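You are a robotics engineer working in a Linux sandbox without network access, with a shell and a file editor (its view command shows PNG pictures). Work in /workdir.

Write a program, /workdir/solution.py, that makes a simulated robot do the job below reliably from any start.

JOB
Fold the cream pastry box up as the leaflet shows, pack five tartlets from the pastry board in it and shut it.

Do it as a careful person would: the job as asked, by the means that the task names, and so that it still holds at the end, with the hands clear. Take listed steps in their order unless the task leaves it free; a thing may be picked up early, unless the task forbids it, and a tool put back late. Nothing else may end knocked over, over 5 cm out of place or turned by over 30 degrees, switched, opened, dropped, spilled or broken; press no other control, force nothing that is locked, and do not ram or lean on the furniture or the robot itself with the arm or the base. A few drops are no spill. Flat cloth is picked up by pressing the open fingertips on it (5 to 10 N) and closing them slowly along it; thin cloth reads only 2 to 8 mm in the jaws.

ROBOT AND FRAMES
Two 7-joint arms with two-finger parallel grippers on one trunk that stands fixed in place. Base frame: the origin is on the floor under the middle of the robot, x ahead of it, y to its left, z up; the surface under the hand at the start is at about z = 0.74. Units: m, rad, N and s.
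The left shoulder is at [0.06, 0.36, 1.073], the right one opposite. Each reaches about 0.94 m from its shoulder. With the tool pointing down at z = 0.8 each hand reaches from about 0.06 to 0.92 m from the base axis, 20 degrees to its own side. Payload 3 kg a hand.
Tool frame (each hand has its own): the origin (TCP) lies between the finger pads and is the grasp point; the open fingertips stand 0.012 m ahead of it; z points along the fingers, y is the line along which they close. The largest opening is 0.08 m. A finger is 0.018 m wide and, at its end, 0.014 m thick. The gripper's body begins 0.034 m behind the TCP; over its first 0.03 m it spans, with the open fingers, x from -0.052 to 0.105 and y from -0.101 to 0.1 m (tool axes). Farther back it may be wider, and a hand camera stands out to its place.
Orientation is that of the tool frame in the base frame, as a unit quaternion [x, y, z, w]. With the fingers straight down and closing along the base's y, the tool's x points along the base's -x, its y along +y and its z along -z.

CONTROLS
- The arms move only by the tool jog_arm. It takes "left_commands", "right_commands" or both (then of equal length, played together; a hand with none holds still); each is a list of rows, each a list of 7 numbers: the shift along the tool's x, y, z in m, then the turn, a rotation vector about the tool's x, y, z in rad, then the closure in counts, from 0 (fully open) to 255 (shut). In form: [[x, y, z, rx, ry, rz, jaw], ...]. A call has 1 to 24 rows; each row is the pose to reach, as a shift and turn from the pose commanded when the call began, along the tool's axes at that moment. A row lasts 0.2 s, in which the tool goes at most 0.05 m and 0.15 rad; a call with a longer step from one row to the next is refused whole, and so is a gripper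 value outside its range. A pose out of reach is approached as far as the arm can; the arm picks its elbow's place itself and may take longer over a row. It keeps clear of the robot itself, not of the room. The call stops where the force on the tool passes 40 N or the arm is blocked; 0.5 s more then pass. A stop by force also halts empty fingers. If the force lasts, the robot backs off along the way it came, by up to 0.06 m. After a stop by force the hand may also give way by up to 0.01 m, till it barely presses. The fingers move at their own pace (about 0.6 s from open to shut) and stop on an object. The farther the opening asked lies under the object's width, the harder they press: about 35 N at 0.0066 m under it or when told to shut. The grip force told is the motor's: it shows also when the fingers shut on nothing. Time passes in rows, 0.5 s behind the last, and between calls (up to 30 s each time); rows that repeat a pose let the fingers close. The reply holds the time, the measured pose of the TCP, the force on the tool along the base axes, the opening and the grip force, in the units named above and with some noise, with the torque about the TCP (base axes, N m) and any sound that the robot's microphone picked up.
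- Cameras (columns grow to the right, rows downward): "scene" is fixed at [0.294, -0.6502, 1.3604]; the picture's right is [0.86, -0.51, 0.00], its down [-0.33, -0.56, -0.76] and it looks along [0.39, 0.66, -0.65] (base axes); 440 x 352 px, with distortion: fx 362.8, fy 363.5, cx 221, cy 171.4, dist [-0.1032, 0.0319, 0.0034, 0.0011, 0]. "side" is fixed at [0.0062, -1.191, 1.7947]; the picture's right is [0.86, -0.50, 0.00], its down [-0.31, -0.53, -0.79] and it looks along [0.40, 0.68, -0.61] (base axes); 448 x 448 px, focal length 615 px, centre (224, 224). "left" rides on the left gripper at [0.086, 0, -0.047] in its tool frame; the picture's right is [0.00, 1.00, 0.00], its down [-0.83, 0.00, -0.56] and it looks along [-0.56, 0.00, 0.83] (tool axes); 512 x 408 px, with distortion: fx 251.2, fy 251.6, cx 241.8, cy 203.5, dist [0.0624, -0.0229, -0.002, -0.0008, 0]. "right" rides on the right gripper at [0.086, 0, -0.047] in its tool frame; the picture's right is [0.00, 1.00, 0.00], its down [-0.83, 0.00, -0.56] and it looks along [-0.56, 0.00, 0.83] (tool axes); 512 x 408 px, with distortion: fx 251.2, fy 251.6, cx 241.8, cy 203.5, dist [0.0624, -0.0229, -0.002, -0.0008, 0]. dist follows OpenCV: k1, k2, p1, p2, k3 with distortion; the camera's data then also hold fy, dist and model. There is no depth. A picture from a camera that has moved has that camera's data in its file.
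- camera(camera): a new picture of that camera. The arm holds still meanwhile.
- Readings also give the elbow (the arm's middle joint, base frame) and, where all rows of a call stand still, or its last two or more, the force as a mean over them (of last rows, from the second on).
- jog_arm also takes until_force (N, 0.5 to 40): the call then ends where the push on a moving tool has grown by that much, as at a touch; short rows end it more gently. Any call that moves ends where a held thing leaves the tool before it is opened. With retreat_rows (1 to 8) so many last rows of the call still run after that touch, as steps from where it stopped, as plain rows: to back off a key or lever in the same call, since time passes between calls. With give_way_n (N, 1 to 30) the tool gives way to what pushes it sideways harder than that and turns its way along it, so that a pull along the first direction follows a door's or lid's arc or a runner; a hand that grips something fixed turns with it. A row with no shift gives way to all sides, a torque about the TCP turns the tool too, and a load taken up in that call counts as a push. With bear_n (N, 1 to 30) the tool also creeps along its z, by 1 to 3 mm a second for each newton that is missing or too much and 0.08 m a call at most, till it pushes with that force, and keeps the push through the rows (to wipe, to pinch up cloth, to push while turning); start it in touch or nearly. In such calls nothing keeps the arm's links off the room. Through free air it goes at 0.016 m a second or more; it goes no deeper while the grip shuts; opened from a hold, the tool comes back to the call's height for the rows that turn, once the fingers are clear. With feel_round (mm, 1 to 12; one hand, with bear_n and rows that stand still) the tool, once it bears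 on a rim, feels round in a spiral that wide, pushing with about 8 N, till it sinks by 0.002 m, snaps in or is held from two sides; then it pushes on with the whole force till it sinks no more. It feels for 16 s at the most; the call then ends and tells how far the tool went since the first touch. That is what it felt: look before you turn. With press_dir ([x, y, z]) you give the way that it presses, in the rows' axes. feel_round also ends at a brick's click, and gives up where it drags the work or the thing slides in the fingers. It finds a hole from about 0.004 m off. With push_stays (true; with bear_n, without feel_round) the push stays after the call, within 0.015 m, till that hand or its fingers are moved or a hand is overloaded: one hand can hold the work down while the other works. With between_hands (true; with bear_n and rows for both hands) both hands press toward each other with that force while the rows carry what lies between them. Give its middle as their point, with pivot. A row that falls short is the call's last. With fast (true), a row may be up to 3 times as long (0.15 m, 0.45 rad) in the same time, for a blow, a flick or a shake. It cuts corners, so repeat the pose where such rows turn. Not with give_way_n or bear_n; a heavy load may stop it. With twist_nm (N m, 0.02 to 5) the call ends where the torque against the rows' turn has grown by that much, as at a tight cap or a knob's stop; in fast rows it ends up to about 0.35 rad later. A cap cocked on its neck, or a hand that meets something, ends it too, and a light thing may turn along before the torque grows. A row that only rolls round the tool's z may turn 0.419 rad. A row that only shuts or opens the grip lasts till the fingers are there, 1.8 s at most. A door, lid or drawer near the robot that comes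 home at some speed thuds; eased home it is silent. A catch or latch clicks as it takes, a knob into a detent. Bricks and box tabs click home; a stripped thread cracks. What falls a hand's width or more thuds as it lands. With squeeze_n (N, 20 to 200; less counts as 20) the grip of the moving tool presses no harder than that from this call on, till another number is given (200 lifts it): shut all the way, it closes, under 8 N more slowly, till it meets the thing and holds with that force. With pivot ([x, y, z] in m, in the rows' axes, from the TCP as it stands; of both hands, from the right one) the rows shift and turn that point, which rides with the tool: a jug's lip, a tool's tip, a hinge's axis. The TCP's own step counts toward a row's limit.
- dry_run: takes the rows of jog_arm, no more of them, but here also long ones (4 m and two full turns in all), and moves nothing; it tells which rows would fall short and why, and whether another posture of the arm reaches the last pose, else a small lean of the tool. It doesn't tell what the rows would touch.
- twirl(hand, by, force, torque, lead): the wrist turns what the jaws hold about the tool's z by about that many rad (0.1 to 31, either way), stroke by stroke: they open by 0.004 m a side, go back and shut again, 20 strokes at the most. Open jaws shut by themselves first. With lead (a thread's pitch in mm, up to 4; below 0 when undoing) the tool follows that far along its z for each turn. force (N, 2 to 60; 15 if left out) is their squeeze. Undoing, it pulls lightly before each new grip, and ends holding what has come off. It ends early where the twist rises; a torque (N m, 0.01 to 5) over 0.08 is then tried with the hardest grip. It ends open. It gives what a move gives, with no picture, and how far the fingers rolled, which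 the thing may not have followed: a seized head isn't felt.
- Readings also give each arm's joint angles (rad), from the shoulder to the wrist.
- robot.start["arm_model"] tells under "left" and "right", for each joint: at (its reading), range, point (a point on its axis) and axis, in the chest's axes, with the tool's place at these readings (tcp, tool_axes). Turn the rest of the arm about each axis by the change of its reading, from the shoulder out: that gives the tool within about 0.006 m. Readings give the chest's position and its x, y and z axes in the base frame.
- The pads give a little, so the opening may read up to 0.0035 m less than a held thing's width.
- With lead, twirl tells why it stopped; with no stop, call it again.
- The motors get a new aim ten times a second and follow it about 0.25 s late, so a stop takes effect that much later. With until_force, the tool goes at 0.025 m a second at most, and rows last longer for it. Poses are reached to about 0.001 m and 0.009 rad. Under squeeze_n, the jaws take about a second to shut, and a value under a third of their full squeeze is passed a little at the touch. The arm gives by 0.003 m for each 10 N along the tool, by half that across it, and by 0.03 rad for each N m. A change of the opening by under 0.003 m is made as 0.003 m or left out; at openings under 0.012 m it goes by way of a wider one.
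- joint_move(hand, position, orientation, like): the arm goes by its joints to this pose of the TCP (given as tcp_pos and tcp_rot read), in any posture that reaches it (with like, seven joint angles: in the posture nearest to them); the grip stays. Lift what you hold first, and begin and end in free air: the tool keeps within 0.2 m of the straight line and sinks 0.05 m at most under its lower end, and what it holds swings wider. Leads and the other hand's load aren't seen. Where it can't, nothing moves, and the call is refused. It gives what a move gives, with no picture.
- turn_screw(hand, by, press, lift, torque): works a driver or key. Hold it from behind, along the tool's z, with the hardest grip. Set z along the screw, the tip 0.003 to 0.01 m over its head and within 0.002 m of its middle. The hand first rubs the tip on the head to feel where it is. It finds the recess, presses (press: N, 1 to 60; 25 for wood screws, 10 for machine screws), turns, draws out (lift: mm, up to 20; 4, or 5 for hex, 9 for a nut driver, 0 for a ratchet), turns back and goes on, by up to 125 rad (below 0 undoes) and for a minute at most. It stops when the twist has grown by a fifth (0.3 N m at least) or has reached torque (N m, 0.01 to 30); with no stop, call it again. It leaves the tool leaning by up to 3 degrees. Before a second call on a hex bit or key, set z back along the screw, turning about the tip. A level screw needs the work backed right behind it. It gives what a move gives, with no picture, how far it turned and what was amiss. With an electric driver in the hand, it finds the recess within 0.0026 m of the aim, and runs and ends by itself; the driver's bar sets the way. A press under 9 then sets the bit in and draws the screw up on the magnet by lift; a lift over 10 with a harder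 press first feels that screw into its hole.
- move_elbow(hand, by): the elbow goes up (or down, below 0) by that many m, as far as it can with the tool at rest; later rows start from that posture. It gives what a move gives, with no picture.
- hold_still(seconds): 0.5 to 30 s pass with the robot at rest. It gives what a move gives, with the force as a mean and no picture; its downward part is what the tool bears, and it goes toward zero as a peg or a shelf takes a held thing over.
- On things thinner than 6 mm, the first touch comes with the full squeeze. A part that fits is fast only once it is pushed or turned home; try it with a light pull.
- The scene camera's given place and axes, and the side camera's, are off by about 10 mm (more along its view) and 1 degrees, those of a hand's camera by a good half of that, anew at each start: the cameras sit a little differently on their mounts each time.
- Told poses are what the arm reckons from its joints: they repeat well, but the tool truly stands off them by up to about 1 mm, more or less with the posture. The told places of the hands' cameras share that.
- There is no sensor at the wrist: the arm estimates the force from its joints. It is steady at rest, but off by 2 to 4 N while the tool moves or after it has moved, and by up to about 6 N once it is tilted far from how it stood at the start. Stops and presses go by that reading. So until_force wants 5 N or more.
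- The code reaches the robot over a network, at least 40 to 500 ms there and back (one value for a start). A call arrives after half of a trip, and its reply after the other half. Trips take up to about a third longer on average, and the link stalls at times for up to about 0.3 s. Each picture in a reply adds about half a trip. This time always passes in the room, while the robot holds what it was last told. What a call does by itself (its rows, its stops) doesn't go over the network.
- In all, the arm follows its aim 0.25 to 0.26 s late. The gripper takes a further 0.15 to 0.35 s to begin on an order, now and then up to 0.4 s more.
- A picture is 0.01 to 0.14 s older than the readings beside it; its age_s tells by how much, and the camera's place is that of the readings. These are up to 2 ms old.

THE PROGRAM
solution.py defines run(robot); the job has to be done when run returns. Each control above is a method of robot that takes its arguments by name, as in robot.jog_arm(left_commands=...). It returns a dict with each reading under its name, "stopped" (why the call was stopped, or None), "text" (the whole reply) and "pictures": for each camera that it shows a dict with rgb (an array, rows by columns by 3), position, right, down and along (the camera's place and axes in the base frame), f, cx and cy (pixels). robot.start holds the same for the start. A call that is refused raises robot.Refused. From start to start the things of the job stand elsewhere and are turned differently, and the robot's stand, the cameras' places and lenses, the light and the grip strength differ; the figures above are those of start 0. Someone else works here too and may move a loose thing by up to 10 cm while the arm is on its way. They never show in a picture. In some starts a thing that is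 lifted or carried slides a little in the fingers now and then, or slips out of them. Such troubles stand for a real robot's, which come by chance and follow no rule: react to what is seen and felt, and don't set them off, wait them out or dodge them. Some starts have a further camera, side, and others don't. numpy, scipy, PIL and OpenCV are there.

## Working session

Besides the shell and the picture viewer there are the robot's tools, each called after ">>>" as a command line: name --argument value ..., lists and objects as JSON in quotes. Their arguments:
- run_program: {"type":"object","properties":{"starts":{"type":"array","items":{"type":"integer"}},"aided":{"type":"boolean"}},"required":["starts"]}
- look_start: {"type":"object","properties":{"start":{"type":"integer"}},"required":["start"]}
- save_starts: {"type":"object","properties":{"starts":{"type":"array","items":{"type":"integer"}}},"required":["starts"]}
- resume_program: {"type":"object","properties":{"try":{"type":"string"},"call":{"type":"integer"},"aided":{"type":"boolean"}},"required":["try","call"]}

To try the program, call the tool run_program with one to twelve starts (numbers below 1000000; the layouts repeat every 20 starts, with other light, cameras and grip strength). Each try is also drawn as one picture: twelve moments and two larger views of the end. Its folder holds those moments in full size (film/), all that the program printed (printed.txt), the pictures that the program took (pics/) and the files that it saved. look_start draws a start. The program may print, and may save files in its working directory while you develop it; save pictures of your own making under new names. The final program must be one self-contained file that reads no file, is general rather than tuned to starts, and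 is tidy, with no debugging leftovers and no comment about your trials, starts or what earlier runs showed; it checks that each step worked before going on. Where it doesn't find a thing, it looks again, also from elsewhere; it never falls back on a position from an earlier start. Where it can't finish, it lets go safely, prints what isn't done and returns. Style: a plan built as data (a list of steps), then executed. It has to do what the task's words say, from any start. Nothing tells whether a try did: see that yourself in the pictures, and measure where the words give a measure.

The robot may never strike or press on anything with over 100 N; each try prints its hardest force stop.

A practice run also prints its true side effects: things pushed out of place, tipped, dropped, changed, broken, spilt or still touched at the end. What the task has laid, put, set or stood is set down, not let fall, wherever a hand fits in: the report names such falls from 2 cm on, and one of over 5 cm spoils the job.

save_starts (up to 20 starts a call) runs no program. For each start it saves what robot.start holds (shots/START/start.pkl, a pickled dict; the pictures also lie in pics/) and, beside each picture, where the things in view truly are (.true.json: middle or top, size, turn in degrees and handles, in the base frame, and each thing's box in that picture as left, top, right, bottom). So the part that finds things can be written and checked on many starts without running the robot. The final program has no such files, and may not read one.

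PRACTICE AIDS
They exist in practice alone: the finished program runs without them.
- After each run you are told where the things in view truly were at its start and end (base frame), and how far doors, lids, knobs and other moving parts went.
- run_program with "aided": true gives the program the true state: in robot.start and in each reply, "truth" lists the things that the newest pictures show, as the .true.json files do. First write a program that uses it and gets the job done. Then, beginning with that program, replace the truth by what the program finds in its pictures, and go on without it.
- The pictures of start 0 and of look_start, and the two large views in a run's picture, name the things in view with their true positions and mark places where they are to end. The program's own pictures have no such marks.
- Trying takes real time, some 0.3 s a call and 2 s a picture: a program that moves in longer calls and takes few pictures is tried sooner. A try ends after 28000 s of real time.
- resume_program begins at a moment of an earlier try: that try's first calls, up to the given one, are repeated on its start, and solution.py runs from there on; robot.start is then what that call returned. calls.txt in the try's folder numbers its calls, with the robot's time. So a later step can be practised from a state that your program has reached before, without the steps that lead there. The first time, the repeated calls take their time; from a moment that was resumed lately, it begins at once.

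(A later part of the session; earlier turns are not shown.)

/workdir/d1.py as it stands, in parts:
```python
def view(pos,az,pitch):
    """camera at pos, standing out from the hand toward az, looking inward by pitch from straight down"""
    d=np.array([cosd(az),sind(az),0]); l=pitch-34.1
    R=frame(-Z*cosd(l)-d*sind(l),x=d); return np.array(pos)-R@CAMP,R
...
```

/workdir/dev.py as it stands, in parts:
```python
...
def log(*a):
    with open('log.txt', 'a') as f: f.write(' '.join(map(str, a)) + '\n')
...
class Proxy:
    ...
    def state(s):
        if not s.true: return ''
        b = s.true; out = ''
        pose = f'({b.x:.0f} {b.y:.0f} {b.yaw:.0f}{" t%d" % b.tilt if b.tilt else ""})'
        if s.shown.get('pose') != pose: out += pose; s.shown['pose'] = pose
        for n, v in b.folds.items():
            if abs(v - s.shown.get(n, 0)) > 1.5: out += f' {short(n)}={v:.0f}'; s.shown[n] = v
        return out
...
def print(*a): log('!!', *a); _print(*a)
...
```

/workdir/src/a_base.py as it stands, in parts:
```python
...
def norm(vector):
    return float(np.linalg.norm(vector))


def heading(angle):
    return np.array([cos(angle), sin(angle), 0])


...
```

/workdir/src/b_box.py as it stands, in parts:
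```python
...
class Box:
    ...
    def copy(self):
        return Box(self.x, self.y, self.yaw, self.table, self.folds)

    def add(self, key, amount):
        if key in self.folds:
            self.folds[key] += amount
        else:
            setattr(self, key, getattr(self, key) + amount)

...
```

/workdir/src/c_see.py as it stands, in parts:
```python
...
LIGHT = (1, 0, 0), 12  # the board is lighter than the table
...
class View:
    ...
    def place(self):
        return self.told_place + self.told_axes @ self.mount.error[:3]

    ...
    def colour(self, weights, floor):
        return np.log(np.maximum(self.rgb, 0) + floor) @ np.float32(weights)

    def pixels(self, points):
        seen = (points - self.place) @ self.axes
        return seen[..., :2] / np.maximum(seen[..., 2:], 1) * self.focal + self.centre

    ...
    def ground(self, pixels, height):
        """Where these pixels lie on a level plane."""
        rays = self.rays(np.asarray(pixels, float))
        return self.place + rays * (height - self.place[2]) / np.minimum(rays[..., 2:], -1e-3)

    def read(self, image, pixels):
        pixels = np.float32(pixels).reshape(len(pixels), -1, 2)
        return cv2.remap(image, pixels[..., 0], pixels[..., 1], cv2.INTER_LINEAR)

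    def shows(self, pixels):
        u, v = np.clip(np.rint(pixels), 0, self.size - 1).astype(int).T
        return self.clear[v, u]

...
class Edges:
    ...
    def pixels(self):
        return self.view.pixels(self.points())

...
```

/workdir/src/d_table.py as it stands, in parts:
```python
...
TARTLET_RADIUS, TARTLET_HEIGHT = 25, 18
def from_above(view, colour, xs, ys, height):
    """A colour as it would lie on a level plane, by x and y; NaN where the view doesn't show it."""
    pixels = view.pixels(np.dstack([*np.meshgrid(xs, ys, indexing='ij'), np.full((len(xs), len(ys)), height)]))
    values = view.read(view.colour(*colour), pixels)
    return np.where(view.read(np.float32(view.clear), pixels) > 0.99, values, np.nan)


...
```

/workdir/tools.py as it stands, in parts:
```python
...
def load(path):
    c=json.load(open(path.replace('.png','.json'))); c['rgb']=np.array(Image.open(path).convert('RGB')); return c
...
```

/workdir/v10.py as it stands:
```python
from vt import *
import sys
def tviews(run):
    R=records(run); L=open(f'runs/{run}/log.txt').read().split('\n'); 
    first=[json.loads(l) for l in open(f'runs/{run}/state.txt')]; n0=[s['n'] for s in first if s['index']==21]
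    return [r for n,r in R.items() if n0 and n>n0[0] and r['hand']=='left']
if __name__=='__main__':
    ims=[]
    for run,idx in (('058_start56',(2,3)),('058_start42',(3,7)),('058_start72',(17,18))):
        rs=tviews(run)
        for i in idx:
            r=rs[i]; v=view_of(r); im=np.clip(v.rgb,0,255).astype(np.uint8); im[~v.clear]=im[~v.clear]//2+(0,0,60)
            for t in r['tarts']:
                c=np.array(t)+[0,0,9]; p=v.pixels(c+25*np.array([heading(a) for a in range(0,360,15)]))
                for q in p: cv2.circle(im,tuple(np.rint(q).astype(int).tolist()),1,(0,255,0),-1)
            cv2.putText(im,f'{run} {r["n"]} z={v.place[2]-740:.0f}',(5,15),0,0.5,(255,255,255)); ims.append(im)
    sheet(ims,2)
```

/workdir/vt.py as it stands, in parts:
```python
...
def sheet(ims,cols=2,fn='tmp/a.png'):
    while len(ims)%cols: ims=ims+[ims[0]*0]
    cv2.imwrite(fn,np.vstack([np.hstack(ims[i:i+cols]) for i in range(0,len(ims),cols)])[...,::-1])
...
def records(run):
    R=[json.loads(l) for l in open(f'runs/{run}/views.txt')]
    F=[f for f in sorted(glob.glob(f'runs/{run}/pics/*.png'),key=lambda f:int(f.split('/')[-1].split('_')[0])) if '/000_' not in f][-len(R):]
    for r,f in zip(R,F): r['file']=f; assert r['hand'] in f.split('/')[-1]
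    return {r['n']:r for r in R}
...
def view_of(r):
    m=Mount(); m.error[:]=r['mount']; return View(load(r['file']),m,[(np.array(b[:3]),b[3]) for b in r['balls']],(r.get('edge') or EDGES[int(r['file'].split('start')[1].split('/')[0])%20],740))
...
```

View /workdir/tmp/a.png

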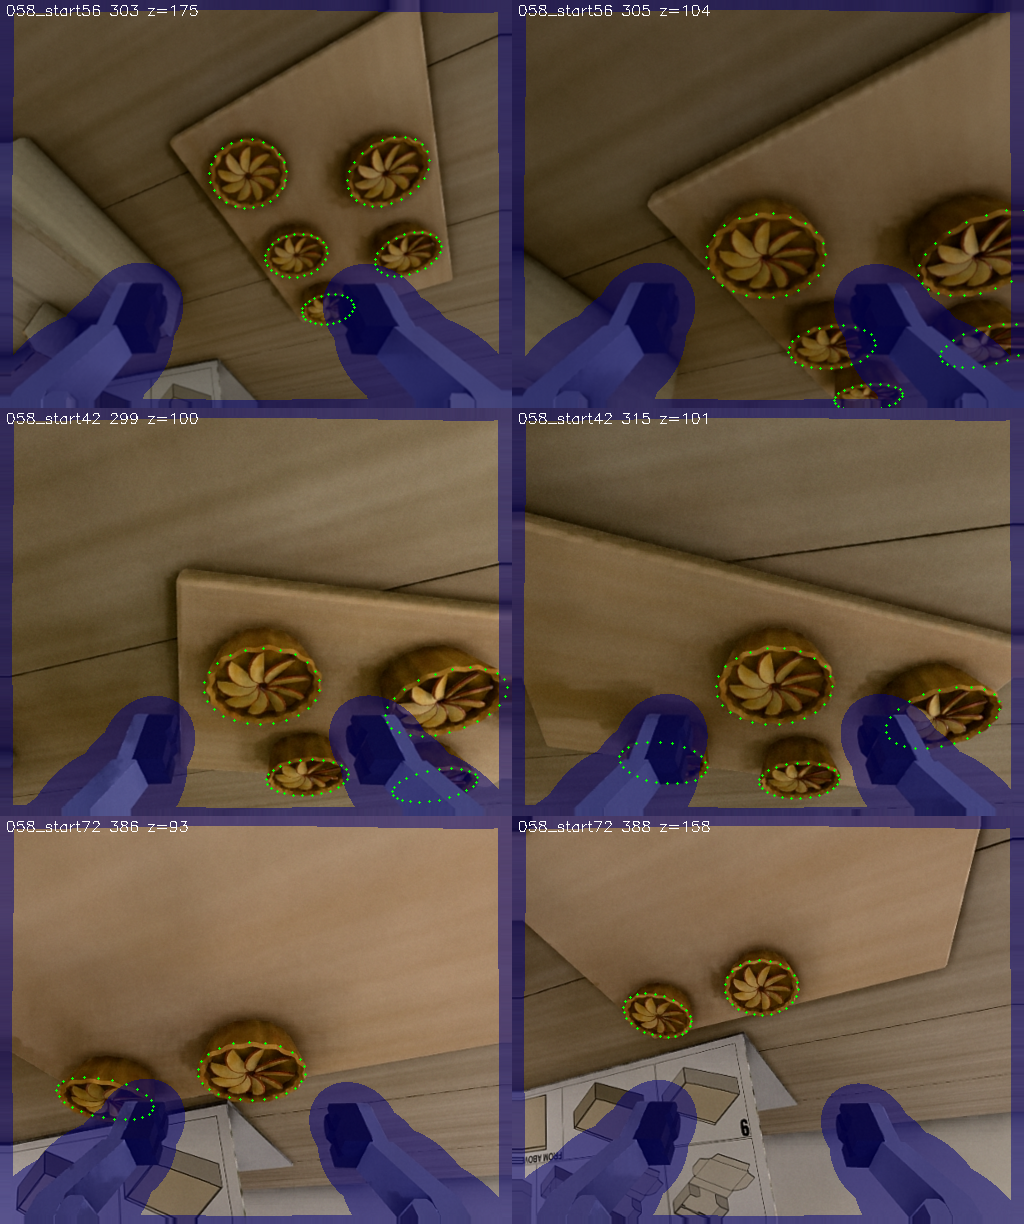

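```bash
cd /workdir && cat > v11.py <<'E'
"""dataset of views with tartlets"""
from vt import *
import pickle
def dataset():
    out=[]
    for run in sorted(glob.glob('runs/05[6-9]*')+glob.glob('runs/06*')):
        run=run[5:]
        try: R=records(run); st=[json.loads(l) for l in open(f'runs/{run}/state.txt')]
        except Exception as e: continue
        n0=[s['n'] for s in st if s['index']==21]; n1=[s['n'] for s in st if s['index']==26]; seen=set()
        final={r['hand']:r['mount'] for r in R.values()}
        for i,(n,r) in enumerate(R.items()):
            if r['hand']=='left' and r['tarts'] and (i<2 or n0 and n0[0]<n<(n1 or [9999])[0]):
                j=json.load(open(r['file'][:-3]+'json')); key=(tuple(np.rint(np.array(j['position'])*200)),len(r['tarts']),tuple(np.rint(np.sum(r['tarts'],0)/10)))
                if key in seen: continue
                seen.add(key); r['run']=run; r['mount']=final['left']; out.append(r)
    return out
if __name__=='__main__':
    D=dataset(); print(len(D))
    byrun={}
    for r in D:
        v=view_of(r)
        if v.place[2]>1000 and v.place[2]<1150 or v.place[2]>1160: continue
        T=np.array(r['tarts']); T=T[T[:,2]>758]
        if not len(T): continue
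        S=byrun.setdefault((r['run'],v.place[2]<880),{'top':[],'ring':[]})
        for t in T:
            for key,rad,z in (('top',(3,8,13,18,22),9),('ring',(33,),-9)):
                P=np.array([t+Z*z+q*heading(a) for q in rad for a in range(0,360,10)])
                if key=='ring': P=P[((P-t)@((v.place-t)*(1,1,0)))>0]
                p=v.pixels(P); p=p[v.shows(p)]
                if len(p): S[key].append(v.read(v.rgb,p).reshape(-1,3))
    for k,S in byrun.items():
        o=[]
        for key in S:
            c=np.maximum(np.concatenate(S[key]),0); f=lambda w,fl: np.percentile(np.log(c+fl)@w,[5,50,95])
            o.append(f'{key} {np.median(c,0).round()} RB{f((1,0,-1),8)} GB{f((0,1,-1),8)}')
        print(k[0][4:],int(k[1]),*o)
E
python3 v11.py
```

```text
235
start26 0 top [112.  73.  21.] RB[0.87 1.45 2.26] GB[0.59 1.05 1.75] ring [135. 103.  68.] RB[0.55 0.63 0.76] GB[0.32 0.37 0.48]
start41 0 top [98. 74. 32.] RB[0.54 0.98 1.97] GB[0.39 0.72 1.6 ] ring [115. 103.  83.] RB[0.23 0.3  0.48] GB[0.15 0.2  0.33]
start41 1 top [92. 68. 26.] RB[0.61 1.12 1.98] GB[0.45 0.83 1.57] ring [109.  96.  75.] RB[0.22 0.33 0.96] GB[0.15 0.21 0.77]
start44 0 top [133.  89.  28.] RB[0.85 1.38 2.38] GB[0.58 1.   1.89] ring [158. 124.  81.] RB[0.54 0.62 0.87] GB[0.33 0.38 0.6 ]
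start44 1 top [117.  76.  18.] RB[0.92 1.57 2.31] GB[0.67 1.13 1.82] ring [147. 115.  75.] RB[0.54 0.63 0.9 ] GB[0.34 0.4  0.62]
start42 0 top [100.  67.  18.] RB[0.81 1.43 2.15] GB[0.56 1.05 1.66] ring [118.  92.  60.] RB[0.55 0.61 0.88] GB[0.33 0.39 0.62]
start42 1 top [92. 60. 14.] RB[0.83 1.47 2.11] GB[0.56 1.03 1.63] ring [108.  85.  52.] RB[0.54 0.66 1.23] GB[0.32 0.43 0.93]
start46 0 top [118.  77.  25.] RB[0.84 1.36 2.3 ] GB[0.58 0.97 1.8 ] ring [134. 103.  68.] RB[0.56 0.63 0.8 ] GB[0.33 0.38 0.52]
start46 1 top [114.  74.  20.] RB[0.91 1.49 2.26] GB[0.63 1.06 1.75] ring [133. 102.  66.] RB[0.57 0.67 0.92] GB[0.33 0.41 0.63]
start55 0 top [97. 68. 19.] RB[0.73 1.36 2.1 ] GB[0.54 1.01 1.67] ring [117.  97.  65.] RB[0.42 0.54 0.88] GB[0.28 0.36 0.64]
start55 1 top [91. 60. 15.] RB[0.76 1.43 2.11] GB[0.54 1.03 1.66] ring [108.  89.  57.] RB[0.43 0.56 1.08] GB[0.29 0.38 0.82]
start56 0 top [93. 61. 15.] RB[0.85 1.47 2.12] GB[0.6  1.09 1.64] ring [104.  79.  48.] RB[0.56 0.7  1.  ] GB[0.35 0.45 0.72]
start56 1 top [83. 55. 13.] RB[0.88 1.43 1.98] GB[0.57 1.01 1.51] ring [83. 62. 28.] RB[0.58 0.87 1.9 ] GB[0.36 0.59 1.46]
start59 0 top [111.  75.  22.] RB[0.82 1.39 2.22] GB[0.57 1.01 1.74] ring [131. 101.  67.] RB[0.52 0.62 0.86] GB[0.31 0.38 0.59]
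start59 1 top [100.  66.  16.] RB[0.86 1.51 2.17] GB[0.61 1.09 1.7 ] ring [119.  91.  60.] RB[0.52 0.64 1.02] GB[0.32 0.39 0.72]
start68 0 top [125.  82.  24.] RB[0.86 1.43 2.34] GB[0.6  1.04 1.85] ring [152. 118.  77.] RB[0.57 0.64 0.82] GB[0.34 0.4  0.54]
start68 1 top [117.  77.  19.] RB[0.87 1.53 2.29] GB[0.61 1.11 1.78] ring [144. 110.  69.] RB[0.56 0.68 1.03] GB[0.34 0.43 0.72]
start72 0 top [101.  64.  19.] RB[0.78 1.38 2.19] GB[0.53 0.97 1.69] ring [124.  96.  69.] RB[0.47 0.55 0.74] GB[0.27 0.31 0.45]
start72 1 top [94. 60. 14.] RB[0.9  1.5  2.15] GB[0.62 1.05 1.62] ring [109.  84.  58.] RB[0.47 0.58 0.84] GB[0.27 0.33 0.55]
```

```bash
cd /workdir && cat > v12.py <<'E'
from v10 import *
ims=[]
for run,idx in (('058_start56',(2,3)),('058_start42',(7,)),('057_start41',(3,6)),('058_start72',(17,))):
    rs=tviews(run)
    for i in idx:
        r=rs[i]; v=view_of(r); c=v.colour((0.3,0.7,-1),8); c=c-np.median(c[v.clear])
        im=cv2.applyColorMap(np.uint8(np.clip((c+0.2)/1.2,0,1)*255),cv2.COLORMAP_TURBO)[...,::-1].copy(); im[~v.clear]=0; ims.append(im)
sheet(ims,2)
E
python3 v12.py
```

```text
(no output)
```

View /workdir/tmp/a.png

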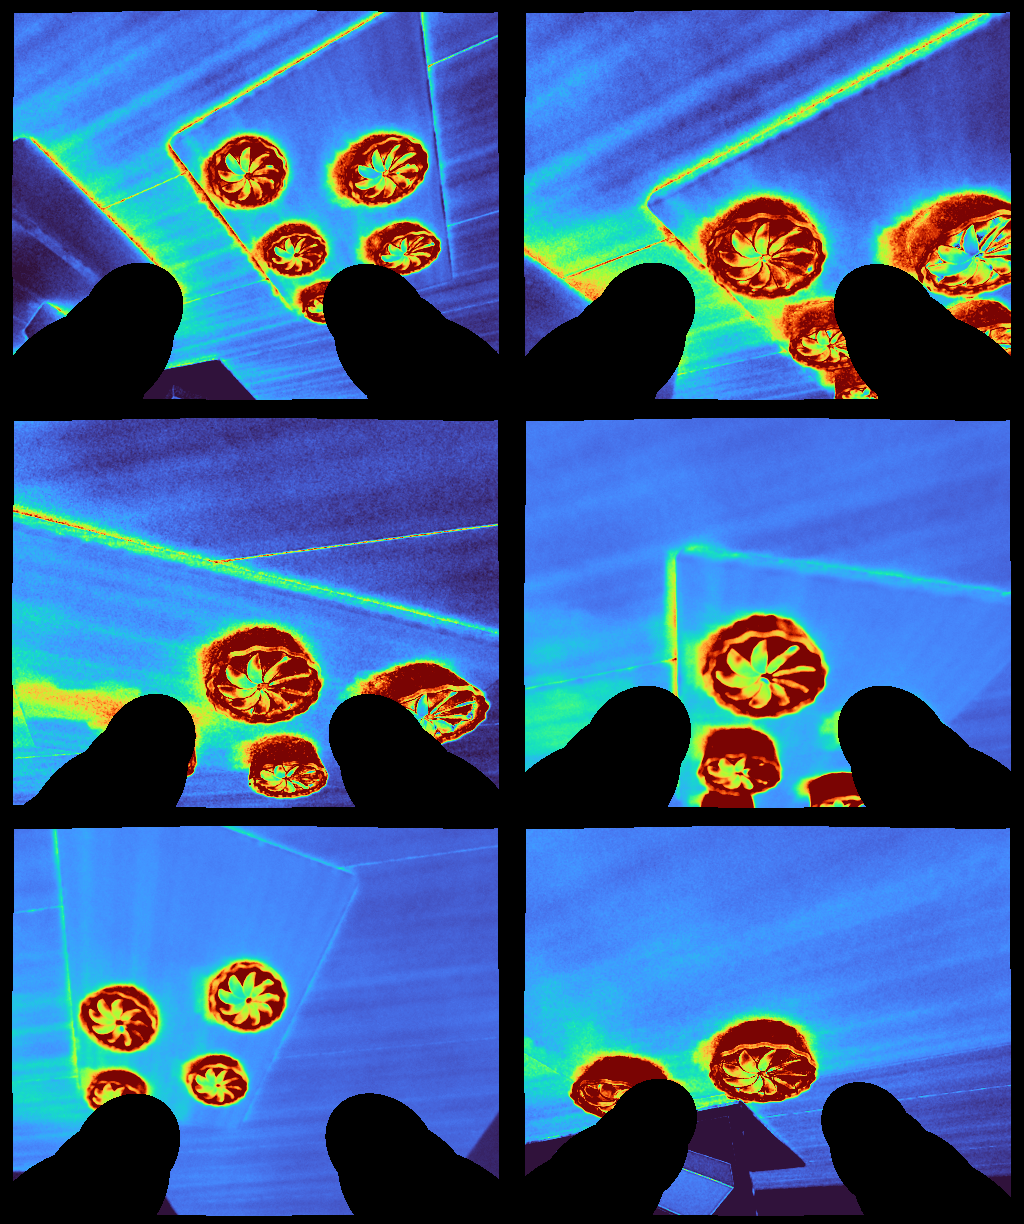

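```bash
cd /workdir && cat > v13.py <<'E'
from v11 import *
import os,pickle
if not os.path.exists('tmp/tv.pkl'):
    D=dataset(); out=[]
    for r in D:
        v=view_of(r); del v.slope,v.floor; v.rgb=v.rgb.astype(np.float16); out.append((r,v))
    pickle.dump(out,open('tmp/tv.pkl','wb'))
D=pickle.load(open('tmp/tv.pkl','rb'))
for r,v in D: v.rgb=v.rgb.astype(np.float32)
PASTRY=(0.3,0.7,-1),8
def find2(view,level,rise=0,a=0.2,b=0.25,tex=0.1,sig=2,thr=0.3,col=PASTRY):
    top,xs,ys=level+TARTLET_HEIGHT+rise,np.arange(380,920),np.arange(-350,560)
    warmth,light=(from_above(view,c,xs,ys,top) for c in (col,LIGHT))
    shown=~np.isnan(warmth)
    warm=np.clip((np.nan_to_num(warmth)-np.nanmedian(warmth)-a)/b,0,1)
    light=np.float32(np.nan_to_num(light)); s=np.float32(shown)
    sliced=warm*np.clip(cv2.GaussianBlur(np.abs(light-cv2.GaussianBlur(light,(0,0),sig)/(cv2.GaussianBlur(s,(0,0),sig)+1e-6))*s,(0,0),1.5)/tex,0,1)
    radii=np.hypot(*np.mgrid[-35:36,-35:36])
    disc,ring=radii<25,np.abs(radii-30)<4
    mean=lambda im,sh: cv2.filter2D(np.float32(im),-1,np.float32(sh/sh.sum()))
    fit=(mean(sliced,disc)-mean(sliced,ring))*(mean(shown,disc)>0.9)*(mean(warm,disc)>0.6)
    found=[]
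    while fit.max()>thr:
        i,j=np.unravel_index(fit.argmax(),fit.shape)
        near=np.hypot(*np.meshgrid(xs-xs[i],ys-ys[j],indexing='ij'))
        best=np.argwhere((fit>0.95*fit[i,j])&(near<10))
        found.append(np.array([xs[best[:,0]].mean(),ys[best[:,1]].mean(),level,fit[i,j]])); fit[near<40]=0
    return found
def evaluate(f,step=1,verbose=False):
    E={};miss=[];false=[];sc={}
    for r,v in D[::step]:
        F=f(v,752); T=np.array(r['tarts']); h=v.place[2]-740; k='low' if h<125 else 'mid' if h<200 else 'box' if h<300 else 'high'
        tops=T+[0,0,9]; P=v.ground(v.pixels(tops),770); used=set()
        for t,p in zip(tops,P):
            vis=v.shows(v.pixels(t+26*np.array([heading(a) for a in range(0,360,20)]))).all()
            d=[norm(q[:2]-p[:2]) for q in F]
            if d and min(d)<15:
                i=int(np.argmin(d)); used.add(i); u=(p-v.place)[:2]; u/=norm(u); e=F[i][:2]-p[:2]
                if vis: E.setdefault(k,[]).append((e@u,e@[-u[1],u[0]])); sc.setdefault(k,[]).append(F[i][-1])
            elif vis and (t[2]>765 or k=='box') and norm((t-v.place)[:2])<1.3*h: miss.append((r['run'][4:],r['n'],k))
        false+=[(r['run'][4:],r['n'],k,np.round(q,2).tolist()) for i,q in enumerate(F) if i not in used and min([norm(q[:2]-p[:2]) for p in P])>15]
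    for k,e in E.items(): e=np.array(e); print(f'  {k} n={len(e)} mean {e.mean(0)} sd {e.std(0)} max {np.abs(e).max(0)} score {np.percentile(sc[k],[0,5,50])}')
    print('  miss',len(miss),miss[:8]); print('  false',len(false),false[:6])
if __name__=='__main__':
    t=time.time(); evaluate(find_tartlets,2); print(time.time()-t)
    t=time.time(); evaluate(lambda v,l:find2(v,l,thr=0.15),2); print(time.time()-t)
E
python3 v13.py
```

```text
  high n=146 mean [-0.03  0.41] sd [1.81 1.47] max [8.05 4.32] score [752. 752. 752.]
  box n=61 mean [0.29 0.25] sd [0.65 0.8 ] max [1.53 2.57] score [752. 752. 752.]
  mid n=84 mean [ 2.41 -0.13] sd [2.15 0.72] max [9.9  1.84] score [752. 752. 752.]
  low n=16 mean [ 5.29 -0.09] sd [3.99 0.68] max [12.16  2.12] score [752. 752. 752.]
  miss 3 [('start42', 315, 'low'), ('start42', 339, 'low'), ('start56', 305, 'low')]
  false 5 [('start41', 304, 'low', [714.76, 257.06, 752.0]), ('start41', 321, 'low', [720.45, 165.74, 752.0]), ('start72', 334, 'low', [847.57, 88.26, 752.0]), ('start72', 350, 'low', [848.37, 4.6, 752.0]), ('start72', 482, 'low', [853.45, 0.81, 752.0])]
3.8471901416778564
  high n=144 mean [-2.66  0.74] sd [2.81 1.9 ] max [11.43  7.91] score [0.15 0.21 0.48]
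  box n=61 mean [0.25 0.14] sd [0.59 0.94] max [2.07 3.09] score [0.25 0.63 0.82]
  mid n=84 mean [-2.44 -0.2 ] sd [1.13 0.88] max [4.93 2.61] score [0.57 0.64 0.7 ]
  low n=25 mean [-1.57 -0.19] sd [1.26 0.55] max [4.17 1.  ] score [0.55 0.64 0.72]
  miss 0 []
  false 45 [('start26', 329, 'high', [599.58, -112.36, 752.0, 0.18]), ('start26', 397, 'high', [601.56, -54.72, 752.0, 0.24]), ('start26', 397, 'high', [599.43, -98.07, 752.0, 0.23]), ('start26', 397, 'high', [573.62, -128.88, 752.0, 0.21]), ('start41', 287, 'low', [662.0, 252.5, 752.0, 0.29]), ('start44', 297, 'box', [477.59, -63.52, 752.0, 0.29])]
15.783651351928711
```

```bash
cd /workdir && cat > v14.py <<'E'
from v13 import *
def find3(view,level,rise=0,a=0.2,b=0.25,eps=0.03,thr=0.3,col=PASTRY,wr=0.0,step=1.5):
    top,xs,ys=level+TARTLET_HEIGHT+rise,np.arange(380,920,step),np.arange(-350,560,step)
    warmth,light=(from_above(view,c,xs,ys,top) for c in (col,LIGHT))
    warm=np.clip((np.nan_to_num(warmth)-np.nanmedian(warmth)-a)/b,0,1)
    dx,dy=np.nan_to_num(np.gradient(light,step))
    grain=(dx+1j*dy)**2/(dx**2+dy**2+eps**2)*warm
    k=int(36/step); x,y=np.mgrid[-k:k+1,-k:k+1]*step; radii=np.hypot(x,y); spokes=-np.exp(2j*np.arctan2(y,x))
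    disc,ring,rose=radii<25,np.abs(radii-30)<4,np.abs(radii-11)<7
    mean=lambda im,sh,w=1: cv2.filter2D(np.float32(im),-1,np.float32(w*sh/sh.sum()))
    R=mean(grain.real,rose,spokes.real)+mean(grain.imag,rose,spokes.imag)
    C=(mean(warm,disc)-mean(warm,ring))
    fit=(R+wr*C)*(mean(~np.isnan(warmth),disc)>0.9)*(mean(warm,disc)>0.6)
    found=[]
    while fit.max()>thr:
        i,j=np.unravel_index(fit.argmax(),fit.shape)
        near=np.hypot(*np.meshgrid(xs-xs[i],ys-ys[j],indexing='ij'))
        best=np.argwhere((fit>0.9*fit[i,j])&(near<10))
        found.append(np.array([xs[best[:,0]].mean(),ys[best[:,1]].mean(),level,R[i,j],C[i,j],fit[i,j]])); fit[near<40]=0
    return found
if __name__=='__main__':
  for kw in (dict(thr=0.08),dict(thr=0.25,wr=0.4)):
    print(kw); t=time.time(); evaluate(lambda v,l:find3(v,l,**kw),2); print(time.time()-t)
E
python3 v14.py
```

```text
{'thr': 0.08}
  high n=76 mean [-1.04 -0.16] sd [2.18 1.57] max [10.68  9.89] score [0.08 0.09 0.21]
  box n=61 mean [-0.51  0.14] sd [0.54 0.58] max [1.94 1.44] score [0.26 0.27 0.32]
  mid n=84 mean [-1.83  0.05] sd [1.03 0.56] max [4.76 1.36] score [0.18 0.26 0.32]
  low n=23 mean [-1.58  0.29] sd [0.92 0.52] max [4.01 1.45] score [0.16 0.21 0.33]
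  miss 50 [('start26', 2, 'high'), ('start26', 2, 'high'), ('start26', 2, 'high'), ('start26', 2, 'high'), ('start26', 2, 'high'), ('start26', 301, 'high'), ('start41', 2, 'high'), ('start41', 2, 'high')]
  false 179 [('start26', 2, 'high', [706.62, 202.0, 752.0, 0.18, 0.14, 0.18]), ('start26', 2, 'high', [779.25, 239.25, 752.0, 0.17, 0.17, 0.17]), ('start26', 2, 'high', [710.38, 112.75, 752.0, 0.14, 0.15, 0.14]), ('start26', 2, 'high', [779.0, 149.5, 752.0, 0.13, 0.08, 0.13]), ('start26', 2, 'high', [644.75, 182.5, 752.0, 0.12, 0.18, 0.12]), ('start26', 2, 'high', [680.0, 148.0, 752.0, 0.1, 0.1, 0.1])]
9.08662223815918
{'thr': 0.25, 'wr': 0.4}
  high n=105 mean [-1.72  0.48] sd [1.91 1.43] max [10.89  5.18] score [0.25 0.27 0.39]
  box n=61 mean [-0.33  0.19] sd [0.54 0.63] max [1.42 1.84] score [0.38 0.47 0.64]
  mid n=84 mean [-1.81  0.03] sd [0.81 0.62] max [4.06 1.82] score [0.43 0.48 0.57]
  low n=24 mean [-1.46  0.24] sd [0.96 0.51] max [3.26 1.44] score [0.38 0.4  0.58]
  miss 25 [('start26', 2, 'high'), ('start26', 2, 'high'), ('start26', 2, 'high'), ('start26', 2, 'high'), ('start26', 2, 'high'), ('start41', 2, 'high'), ('start41', 2, 'high'), ('start41', 2, 'high')]
  false 71 [('start26', 329, 'high', [693.67, -106.5, 752.0, 0.21, 0.11, 0.25]), ('start26', 345, 'mid', [737.62, -14.81, 752.0, 0.12, 0.35, 0.26]), ('start26', 377, 'high', [671.75, -90.2, 752.0, 0.15, 0.31, 0.28]), ('start26', 377, 'high', [607.25, -107.0, 752.0, 0.13, 0.35, 0.27]), ('start26', 397, 'high', [566.6, -129.8, 752.0, 0.19, 0.29, 0.31]), ('start26', 397, 'high', [644.09, -58.91, 752.0, 0.24, 0.11, 0.28])]
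9.22844123840332
```

```bash
cd /workdir && cat > v15.py <<'E'
from v13 import *
def find4(view,level,a=0.2,b=0.4,thr=0.3,col=PASTRY,step=1.5,k=1.3,w=3,R=25,ins=0.5,gain=1.0):
    top,xs,ys=level+TARTLET_HEIGHT,np.arange(380,920,step),np.arange(-350,560,step)
    warmth=from_above(view,col,xs,ys,top)
    warm=np.clip((np.nan_to_num(warmth)-np.nanmedian(warmth)-a)/b,0,1)
    n=int(36/step); x,y=np.mgrid[-n:n+1,-n:n+1]*step+1e-6; radii=np.hypot(x,y)
    disc=radii<R; rim=np.clip(1-np.abs(radii-R+w)/w,0,1)/radii-np.clip(1-np.abs(radii-R-w)/w,0,1)/radii; rim/=rim[rim>0].sum()
    f=lambda im,K: cv2.filter2D(np.float32(im),-1,np.float32(K))
    away=(np.dstack(np.meshgrid(xs,ys,indexing='ij'))-view.place[:2])/(view.place[2]-top)*k
    away/=np.maximum(np.linalg.norm(away,axis=-1,keepdims=True)/gain,1)
    fit=f(warm,rim)+away[...,0]*f(warm,rim*x/radii)+away[...,1]*f(warm,rim*y/radii)
    I=f(warm,disc/disc.sum())
    fit*=(f(~np.isnan(warmth),disc/disc.sum())>0.9)*(I>ins)
    found=[]
    while fit.max()>thr:
        i,j=np.unravel_index(fit.argmax(),fit.shape)
        near=np.hypot(*np.meshgrid(xs-xs[i],ys-ys[j],indexing='ij'))
        best=np.argwhere((fit>0.9*fit[i,j])&(near<10))
        found.append(np.array([xs[best[:,0]].mean(),ys[best[:,1]].mean(),level,I[i,j],fit[i,j]])); fit[near<40]=0
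    return found
if __name__=='__main__':
  for kw in (dict(thr=0.15),dict(thr=0.15,a=0.25,b=0.5,w=4),dict(thr=0.15,a=0.25,b=0.5,w=4,k=0.8)):
    print(kw); t=time.time(); evaluate(lambda v,l:find4(v,l,**kw),2); print(time.time()-t)
E
python3 v15.py
```

```text
{'thr': 0.15}
  high n=154 mean [0.82 0.8 ] sd [2.84 2.38] max [12.73 10.28] score [0.28 0.38 0.62]
  box n=61 mean [0.81 0.23] sd [0.7  1.21] max [2.82 4.52] score [0.3  0.45 0.84]
  mid n=84 mean [-0.39  0.03] sd [1.15 0.75] max [3.21 2.13] score [0.54 0.71 0.84]
  low n=25 mean [1.21 0.16] sd [1.25 0.5 ] max [3.07 1.04] score [0.59 0.79 0.88]
  miss 0 []
  false 109 [('start26', 301, 'high', [719.38, -109.62, 752.0, 0.51, 0.21]), ('start26', 313, 'box', [553.0, -55.0, 752.0, 0.5, 0.3]), ('start26', 329, 'high', [599.17, -122.5, 752.0, 0.65, 0.33]), ('start26', 329, 'high', [714.5, -104.75, 752.0, 0.69, 0.2]), ('start26', 329, 'high', [738.5, -69.5, 752.0, 0.51, 0.19]), ('start26', 341, 'box', [539.0, -59.0, 752.0, 0.5, 0.15])]
7.541272401809692
{'thr': 0.15, 'a': 0.25, 'b': 0.5, 'w': 4}
  high n=151 mean [-0.28  0.62] sd [1.88 2.09] max [9.03 6.38] score [0.33 0.52 0.78]
  box n=61 mean [0.55 0.15] sd [0.6  1.05] max [2.22 4.16] score [0.38 0.54 0.89]
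  mid n=84 mean [-0.99 -0.11] sd [1.02 0.8 ] max [2.91 2.34] score [0.66 0.81 0.89]
  low n=25 mean [0.86 0.18] sd [1.15 0.57] max [2.48 1.11] score [0.61 0.83 0.91]
  miss 0 []
  false 55 [('start26', 329, 'high', [598.88, -121.75, 752.0, 0.63, 0.39]), ('start26', 329, 'high', [713.19, -104.56, 752.0, 0.55, 0.25]), ('start26', 377, 'high', [597.15, -122.35, 752.0, 0.64, 0.39]), ('start26', 377, 'high', [712.75, -105.25, 752.0, 0.58, 0.19]), ('start41', 287, 'low', [658.25, 247.75, 752.0, 0.58, 0.38]), ('start41', 287, 'low', [588.0, 216.0, 752.0, 0.6, 0.27])]
7.5815346240997314
{'thr': 0.15, 'a': 0.25, 'b': 0.5, 'w': 4, 'k': 0.8}
  high n=151 mean [-0.58  0.61] sd [1.85 2.05] max [9.36 6.38] score [0.29 0.5  0.75]
  box n=61 mean [0.45 0.18] sd [0.57 1.01] max [2.13 4.16] score [0.37 0.54 0.9 ]
  mid n=84 mean [-1.13 -0.12] sd [1.02 0.82] max [2.91 2.21] score [0.66 0.79 0.86]
  low n=25 mean [0.84 0.17] sd [1.15 0.58] max [2.48 1.11] score [0.61 0.81 0.9 ]
  miss 0 []
  false 54 [('start26', 329, 'high', [598.88, -121.75, 752.0, 0.63, 0.38]), ('start26', 329, 'high', [713.19, -104.56, 752.0, 0.55, 0.23]), ('start26', 377, 'high', [597.15, -122.35, 752.0, 0.64, 0.39]), ('start26', 377, 'high', [712.36, -105.07, 752.0, 0.58, 0.18]), ('start41', 287, 'low', [658.25, 247.75, 752.0, 0.58, 0.38]), ('start41', 287, 'low', [588.0, 216.0, 752.0, 0.6, 0.27])]
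7.793180465698242
```

```bash
cd /workdir && cat > v16.py <<'E'
from v13 import *
def find5(view,level,a=0.25,b=0.5,thr=0.3,col=PASTRY,step=1.5,k=1.3,w=4,R=25,ins=0.45,tmin=0.0):
    top,xs,ys=level+TARTLET_HEIGHT,np.arange(380,920,step),np.arange(-350,560,step)
    warmth,light=(from_above(view,c,xs,ys,top) for c in (col,LIGHT))
    warm=np.clip((np.nan_to_num(warmth)-np.nanmedian(warmth)-a)/b,0,1)
    n=int(36/step); x,y=np.mgrid[-n:n+1,-n:n+1]*step+1e-6; radii=np.hypot(x,y)
    disc=radii<R; rim=np.clip(1-np.abs(radii-R+w)/w,0,1)/radii-np.clip(1-np.abs(radii-R-w)/w,0,1)/radii; rim/=rim[rim>0].sum()
    f=lambda im,K: cv2.filter2D(np.float32(im),-1,np.float32(K))
    away=(np.dstack(np.meshgrid(xs,ys,indexing='ij'))-view.place[:2])/(view.place[2]-top)*k
    away/=np.maximum(np.linalg.norm(away,axis=-1,keepdims=True),1)
    fit=f(warm,rim)+away[...,0]*f(warm,rim*x/radii)+away[...,1]*f(warm,rim*y/radii)
    I=f(warm,disc/disc.sum()); core=radii<19; core=core/core.sum()
    lit=np.nan_to_num(light-np.nanmedian(light))
    T=f(np.clip(np.abs(np.nan_to_num(light-cv2.blur(light,(5,5)))) ,0,0.15),core) if 0 else f(np.clip(np.nan_to_num(np.hypot(*np.gradient(light,step))),0,0.08),core)
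    B=f(lit,core)
    fit*=(f(~np.isnan(warmth),disc/disc.sum())>0.9)*(I>ins)*(T>tmin)
    found=[]
    while fit.max()>thr:
        i,j=np.unravel_index(fit.argmax(),fit.shape)
        near=np.hypot(*np.meshgrid(xs-xs[i],ys-ys[j],indexing='ij'))
        best=np.argwhere((fit>0.9*fit[i,j])&(near<10))
        found.append(np.array([xs[best[:,0]].mean(),ys[best[:,1]].mean(),level,I[i,j],T[i,j],B[i,j],fit[i,j]])); fit[near<40]=0
    return found
if __name__=='__main__':
    rows=[]
    for r,v in D:
        F=find5(v,752,thr=0.15); allT=np.array(r['tarts']); P=v.ground(v.pixels(allT+[0,0,9]),770); h=v.place[2]-740
        for q in F: rows.append((min(norm(q[:2]-p[:2]) for p in P),h,*q[3:],q[0],q[1],int(r['run'][-2:]),r['n'],norm((q[:2]-v.place[:2]))/h))
    A=np.array(rows); ok=A[:,0]<15; np.set_printoptions(precision=3)
    for lo,hi in ((0,125),(125,200),(200,300),(300,400),(400,600)):
        m=(A[:,1]>lo)&(A[:,1]<hi); print(lo,hi,ok[m].sum(),(~ok[m]).sum())
        print('  true I,T,B,fit p0',A[m&ok,2:6].min(0),'p3',np.percentile(A[m&ok,2:6],3,axis=0),'p50',np.median(A[m&ok,2:6],0))
        f=A[m&~ok]; f=f[np.argsort(-f[:,5])][:6]
        for x in f: print('   false',x[2:6],x[6:10].round(),x[0].round(),x[10].round(1))
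E
python3 v16.py
```

```text
0 125 72 42
  true I,T,B,fit p0 [ 0.482  0.059 -0.324  0.164] p3 [ 0.564  0.06  -0.319  0.412] p50 [ 0.81   0.067 -0.211  0.909]
   false [ 0.827  0.057 -0.461  0.566] [793. 287.  55. 300.] 26.0 1.9
   false [ 0.796  0.052 -0.409  0.52 ] [685. 256.  68. 297.] 30.0 2.0
   false [ 0.771  0.045 -0.358  0.471] [776. 161.  46. 320.] 36.0 1.9
   false [ 0.612  0.047 -0.369  0.413] [689. 325.  68. 329.] 42.0 1.5
   false [ 0.693  0.062 -0.402  0.4  ] [627. 246.  68. 313.] 25.0 0.9
   false [ 0.578  0.046 -0.409  0.378] [658. 248.  41. 287.] 41.0 1.9
125 200 160 13
  true I,T,B,fit p0 [ 0.672  0.046 -0.438  0.497] p3 [ 0.702  0.059 -0.316  0.646] p50 [ 0.792  0.066 -0.12   0.878]
   false [ 0.513  0.051 -0.42   0.406] [674. 189.  41. 302.] 35.0 1.0
   false [ 0.567  0.056 -0.394  0.399] [621.  52.  44. 317.] 23.0 0.9
   false [ 0.462  0.04  -0.235  0.394] [692. 123.  56. 303.] 42.0 1.2
   false [ 0.453  0.043 -0.231  0.351] [693. 123.  56. 315.] 41.0 1.2
   false [ 0.537  0.058 -0.285  0.323] [ 597. -109.   44.  334.] 24.0 1.1
   false [ 0.451  0.043 -0.279  0.258] [698. 122.  56. 327.] 36.0 1.2
200 300 117 61
  true I,T,B,fit p0 [ 0.759  0.063 -0.362  0.366] p3 [ 0.772  0.064 -0.332  0.495] p50 [ 0.868  0.068 -0.215  0.885]
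   false [ 0.516  0.025 -0.504  0.375] [640. -40.  56. 299.] 173.0 0.4
   false [ 0.493  0.031 -0.55   0.373] [642. -44.  42. 293.] 248.0 0.4
   false [ 0.48   0.03  -0.526  0.366] [643. -44.  42. 321.] 129.0 0.4
   false [ 0.613  0.036 -0.766  0.363] [552. -46.  55. 294.] 340.0 0.2
   false [ 0.492  0.026 -0.496  0.362] [640. -40.  56. 311.] 173.0 0.4
   false [ 0.632  0.038 -0.82   0.361] [552. -46.  55. 310.] 77.0 0.2
300 400 278 48
  true I,T,B,fit p0 [ 0.453  0.029 -0.417  0.194] p3 [ 0.586  0.033 -0.378  0.491] p50 [ 0.844  0.06  -0.137  0.786]
   false [ 0.538  0.051 -0.453  0.407] [ 598. -141.   72.  402.] 19.0 0.7
   false [ 0.468  0.052 -0.416  0.396] [ 603. -140.   72.  474.] 22.0 0.7
   false [ 0.645  0.039 -0.43   0.389] [ 597. -122.   26.  377.] 15.0 1.1
   false [ 0.626  0.033 -0.361  0.385] [ 599. -122.   26.  329.] 16.0 1.1
   false [ 0.547  0.031 -0.662  0.371] [681. -98.  42. 335.] 137.0 1.4
   false [ 0.571  0.039 -0.358  0.358] [ 599. -124.   26.  343.] 17.0 1.1
400 600 64 1
  true I,T,B,fit p0 [ 0.749  0.031 -0.268  0.453] p3 [ 0.782  0.032 -0.261  0.548] p50 [ 0.891  0.05  -0.198  0.813]
   false [ 0.489  0.043 -0.389  0.183] [703. 116.  49.   2.] 41.0 0.6
```

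```bash
cd /workdir && cat > v17.py <<'E'
from v13 import *
def find6(view,level,a=0.25,b=0.5,thr=0.3,col=PASTRY,step=1.5,k=1.3,w=4,R=25,ins=0.45,l0=0.5,l1=0.3,dil=7):
    top,xs,ys=level+TARTLET_HEIGHT,np.arange(380,920,step),np.arange(-350,560,step)
    warmth,light=(from_above(view,c,xs,ys,top) for c in (col,LIGHT))
    warm=np.clip((np.nan_to_num(warmth-np.nanmedian(warmth))-a)/b,0,1)
    warm*=np.clip((cv2.dilate(np.nan_to_num(light-np.nanmedian(light),nan=-1),np.ones((dil,dil)))+l0)/l1,0,1)
    n=int(36/step); x,y=np.mgrid[-n:n+1,-n:n+1]*step+1e-6; radii=np.hypot(x,y)
    disc=radii<R; rim=np.clip(1-np.abs(radii-R+w)/w,0,1)/radii-np.clip(1-np.abs(radii-R-w)/w,0,1)/radii; rim/=rim[rim>0].sum()
    f=lambda im,K: cv2.filter2D(np.float32(im),-1,np.float32(K))
    away=(np.dstack(np.meshgrid(xs,ys,indexing='ij'))-view.place[:2])/(view.place[2]-top)*k
    slant=np.linalg.norm(away,axis=-1)
    away/=np.maximum(slant,1)[...,None]
    fit=f(warm,rim)+away[...,0]*f(warm,rim*x/radii)+away[...,1]*f(warm,rim*y/radii)
    I=f(warm,disc/disc.sum())
    fit*=(f(~np.isnan(warmth),disc/disc.sum())>0.9)*(I>ins)*(slant<1.8*k)
    found=[]
    while fit.max()>thr:
        i,j=np.unravel_index(fit.argmax(),fit.shape)
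        near=np.hypot(*np.meshgrid(xs-xs[i],ys-ys[j],indexing='ij'))
        best=np.argwhere((fit>0.9*fit[i,j])&(near<10))
        found.append(np.array([xs[best[:,0]].mean(),ys[best[:,1]].mean(),level,I[i,j],fit[i,j]])); fit[near<42]=0
    return found
if __name__=='__main__':
  for kw in (dict(),dict(l0=0.35,l1=0.3),dict(l0=0.35,l1=0.3,a=0.2,b=0.4,dil=5)):
    print(kw); rows=[]
    for r,v in D:
        F=find6(v,752,thr=0.1,ins=0.35,**kw); allT=np.array(r['tarts']); P=v.ground(v.pixels(allT+[0,0,9]),770); h=v.place[2]-740
        for q in F:
            i=np.argmin([norm(q[:2]-p[:2]) for p in P]); vis=v.shows(v.pixels(allT[i]+[0,0,9]+26*np.array([heading(a) for a in range(0,360,20)]))).all()
            d=norm(q[:2]-P[i][:2])
            if d>15 or vis and (allT[i][2]>757 or 200<h<300): rows.append((d,h,*q[3:],q[0],q[1],int(r['run'][-2:]),r['n'],norm((q[:2]-v.place[:2]))/h))
    A=np.array(rows); ok=A[:,0]<15; np.set_printoptions(precision=2)
    for lo,hi in ((0,125),(125,200),(200,300),(300,600)):
        m=(A[:,1]>lo)&(A[:,1]<hi); f=A[m&~ok]; f=f[np.argsort(-f[:,3])][:3]
        print(' ',lo,ok[m].sum(),(~ok[m]).sum(),'err',np.percentile(A[m&ok,0],[50,100]),'true I,fit min',A[m&ok,2:4].min(0),'p3',np.percentile(A[m&ok,2:4],3,axis=0),'false',*[f'{x[2:4]} d{x[0]:.0f}' for x in f])
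E
python3 v17.py
```

```text
{}
  0 42 35 err [1.07 2.55] true I,fit min [0.64 0.74] p3 [0.74 0.8 ] false [0.68 0.4 ] d25 [0.54 0.34] d37 [0.4  0.33] d26
  125 147 20 err [1.29 3.11] true I,fit min [0.69 0.63] p3 [0.71 0.77] false [0.58 0.41] d23 [0.65 0.4 ] d23 [0.43 0.39] d35
  200 107 0 err [1.   3.97] true I,fit min [0.76 0.4 ] p3 [0.77 0.71] false
  300 257 10 err [1.61 8.94] true I,fit min [0.71 0.48] p3 [0.74 0.57] false [0.5 0.4] d18 [0.45 0.39] d23 [0.55 0.38] d16
{'l0': 0.35, 'l1': 0.3}
  0 42 19 err [1.07 2.55] true I,fit min [0.64 0.74] p3 [0.74 0.83] false [0.37 0.37] d25 [0.59 0.34] d24 [0.59 0.31] d18
  125 147 11 err [1.29 2.94] true I,fit min [0.69 0.63] p3 [0.71 0.77] false [0.54 0.37] d23 [0.55 0.37] d21 [0.35 0.36] d34
  200 107 0 err [1.   4.54] true I,fit min [0.7  0.42] p3 [0.75 0.7 ] false
  300 257 6 err [1.66 8.46] true I,fit min [0.49 0.45] p3 [0.63 0.51] false [0.45 0.42] d17 [0.38 0.33] d22 [0.38 0.32] d17
{'l0': 0.35, 'l1': 0.3, 'a': 0.2, 'b': 0.4, 'dil': 5}
  0 42 15 err [1.18 2.84] true I,fit min [0.7  0.77] p3 [0.83 0.78] false [0.39 0.35] d26 [0.62 0.35] d17 [0.62 0.33] d21
  125 147 10 err [1.18 3.65] true I,fit min [0.77 0.67] p3 [0.78 0.74] false [0.46 0.37] d20 [0.52 0.37] d22 [0.36 0.32] d39
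  200 107 0 err [1.   4.43] true I,fit min [0.69 0.52] p3 [0.76 0.65] false
  300 257 2 err [ 1.76 13.61] true I,fit min [0.41 0.35] p3 [0.6  0.41] false [0.41 0.49] d18 [0.35 0.34] d22
```

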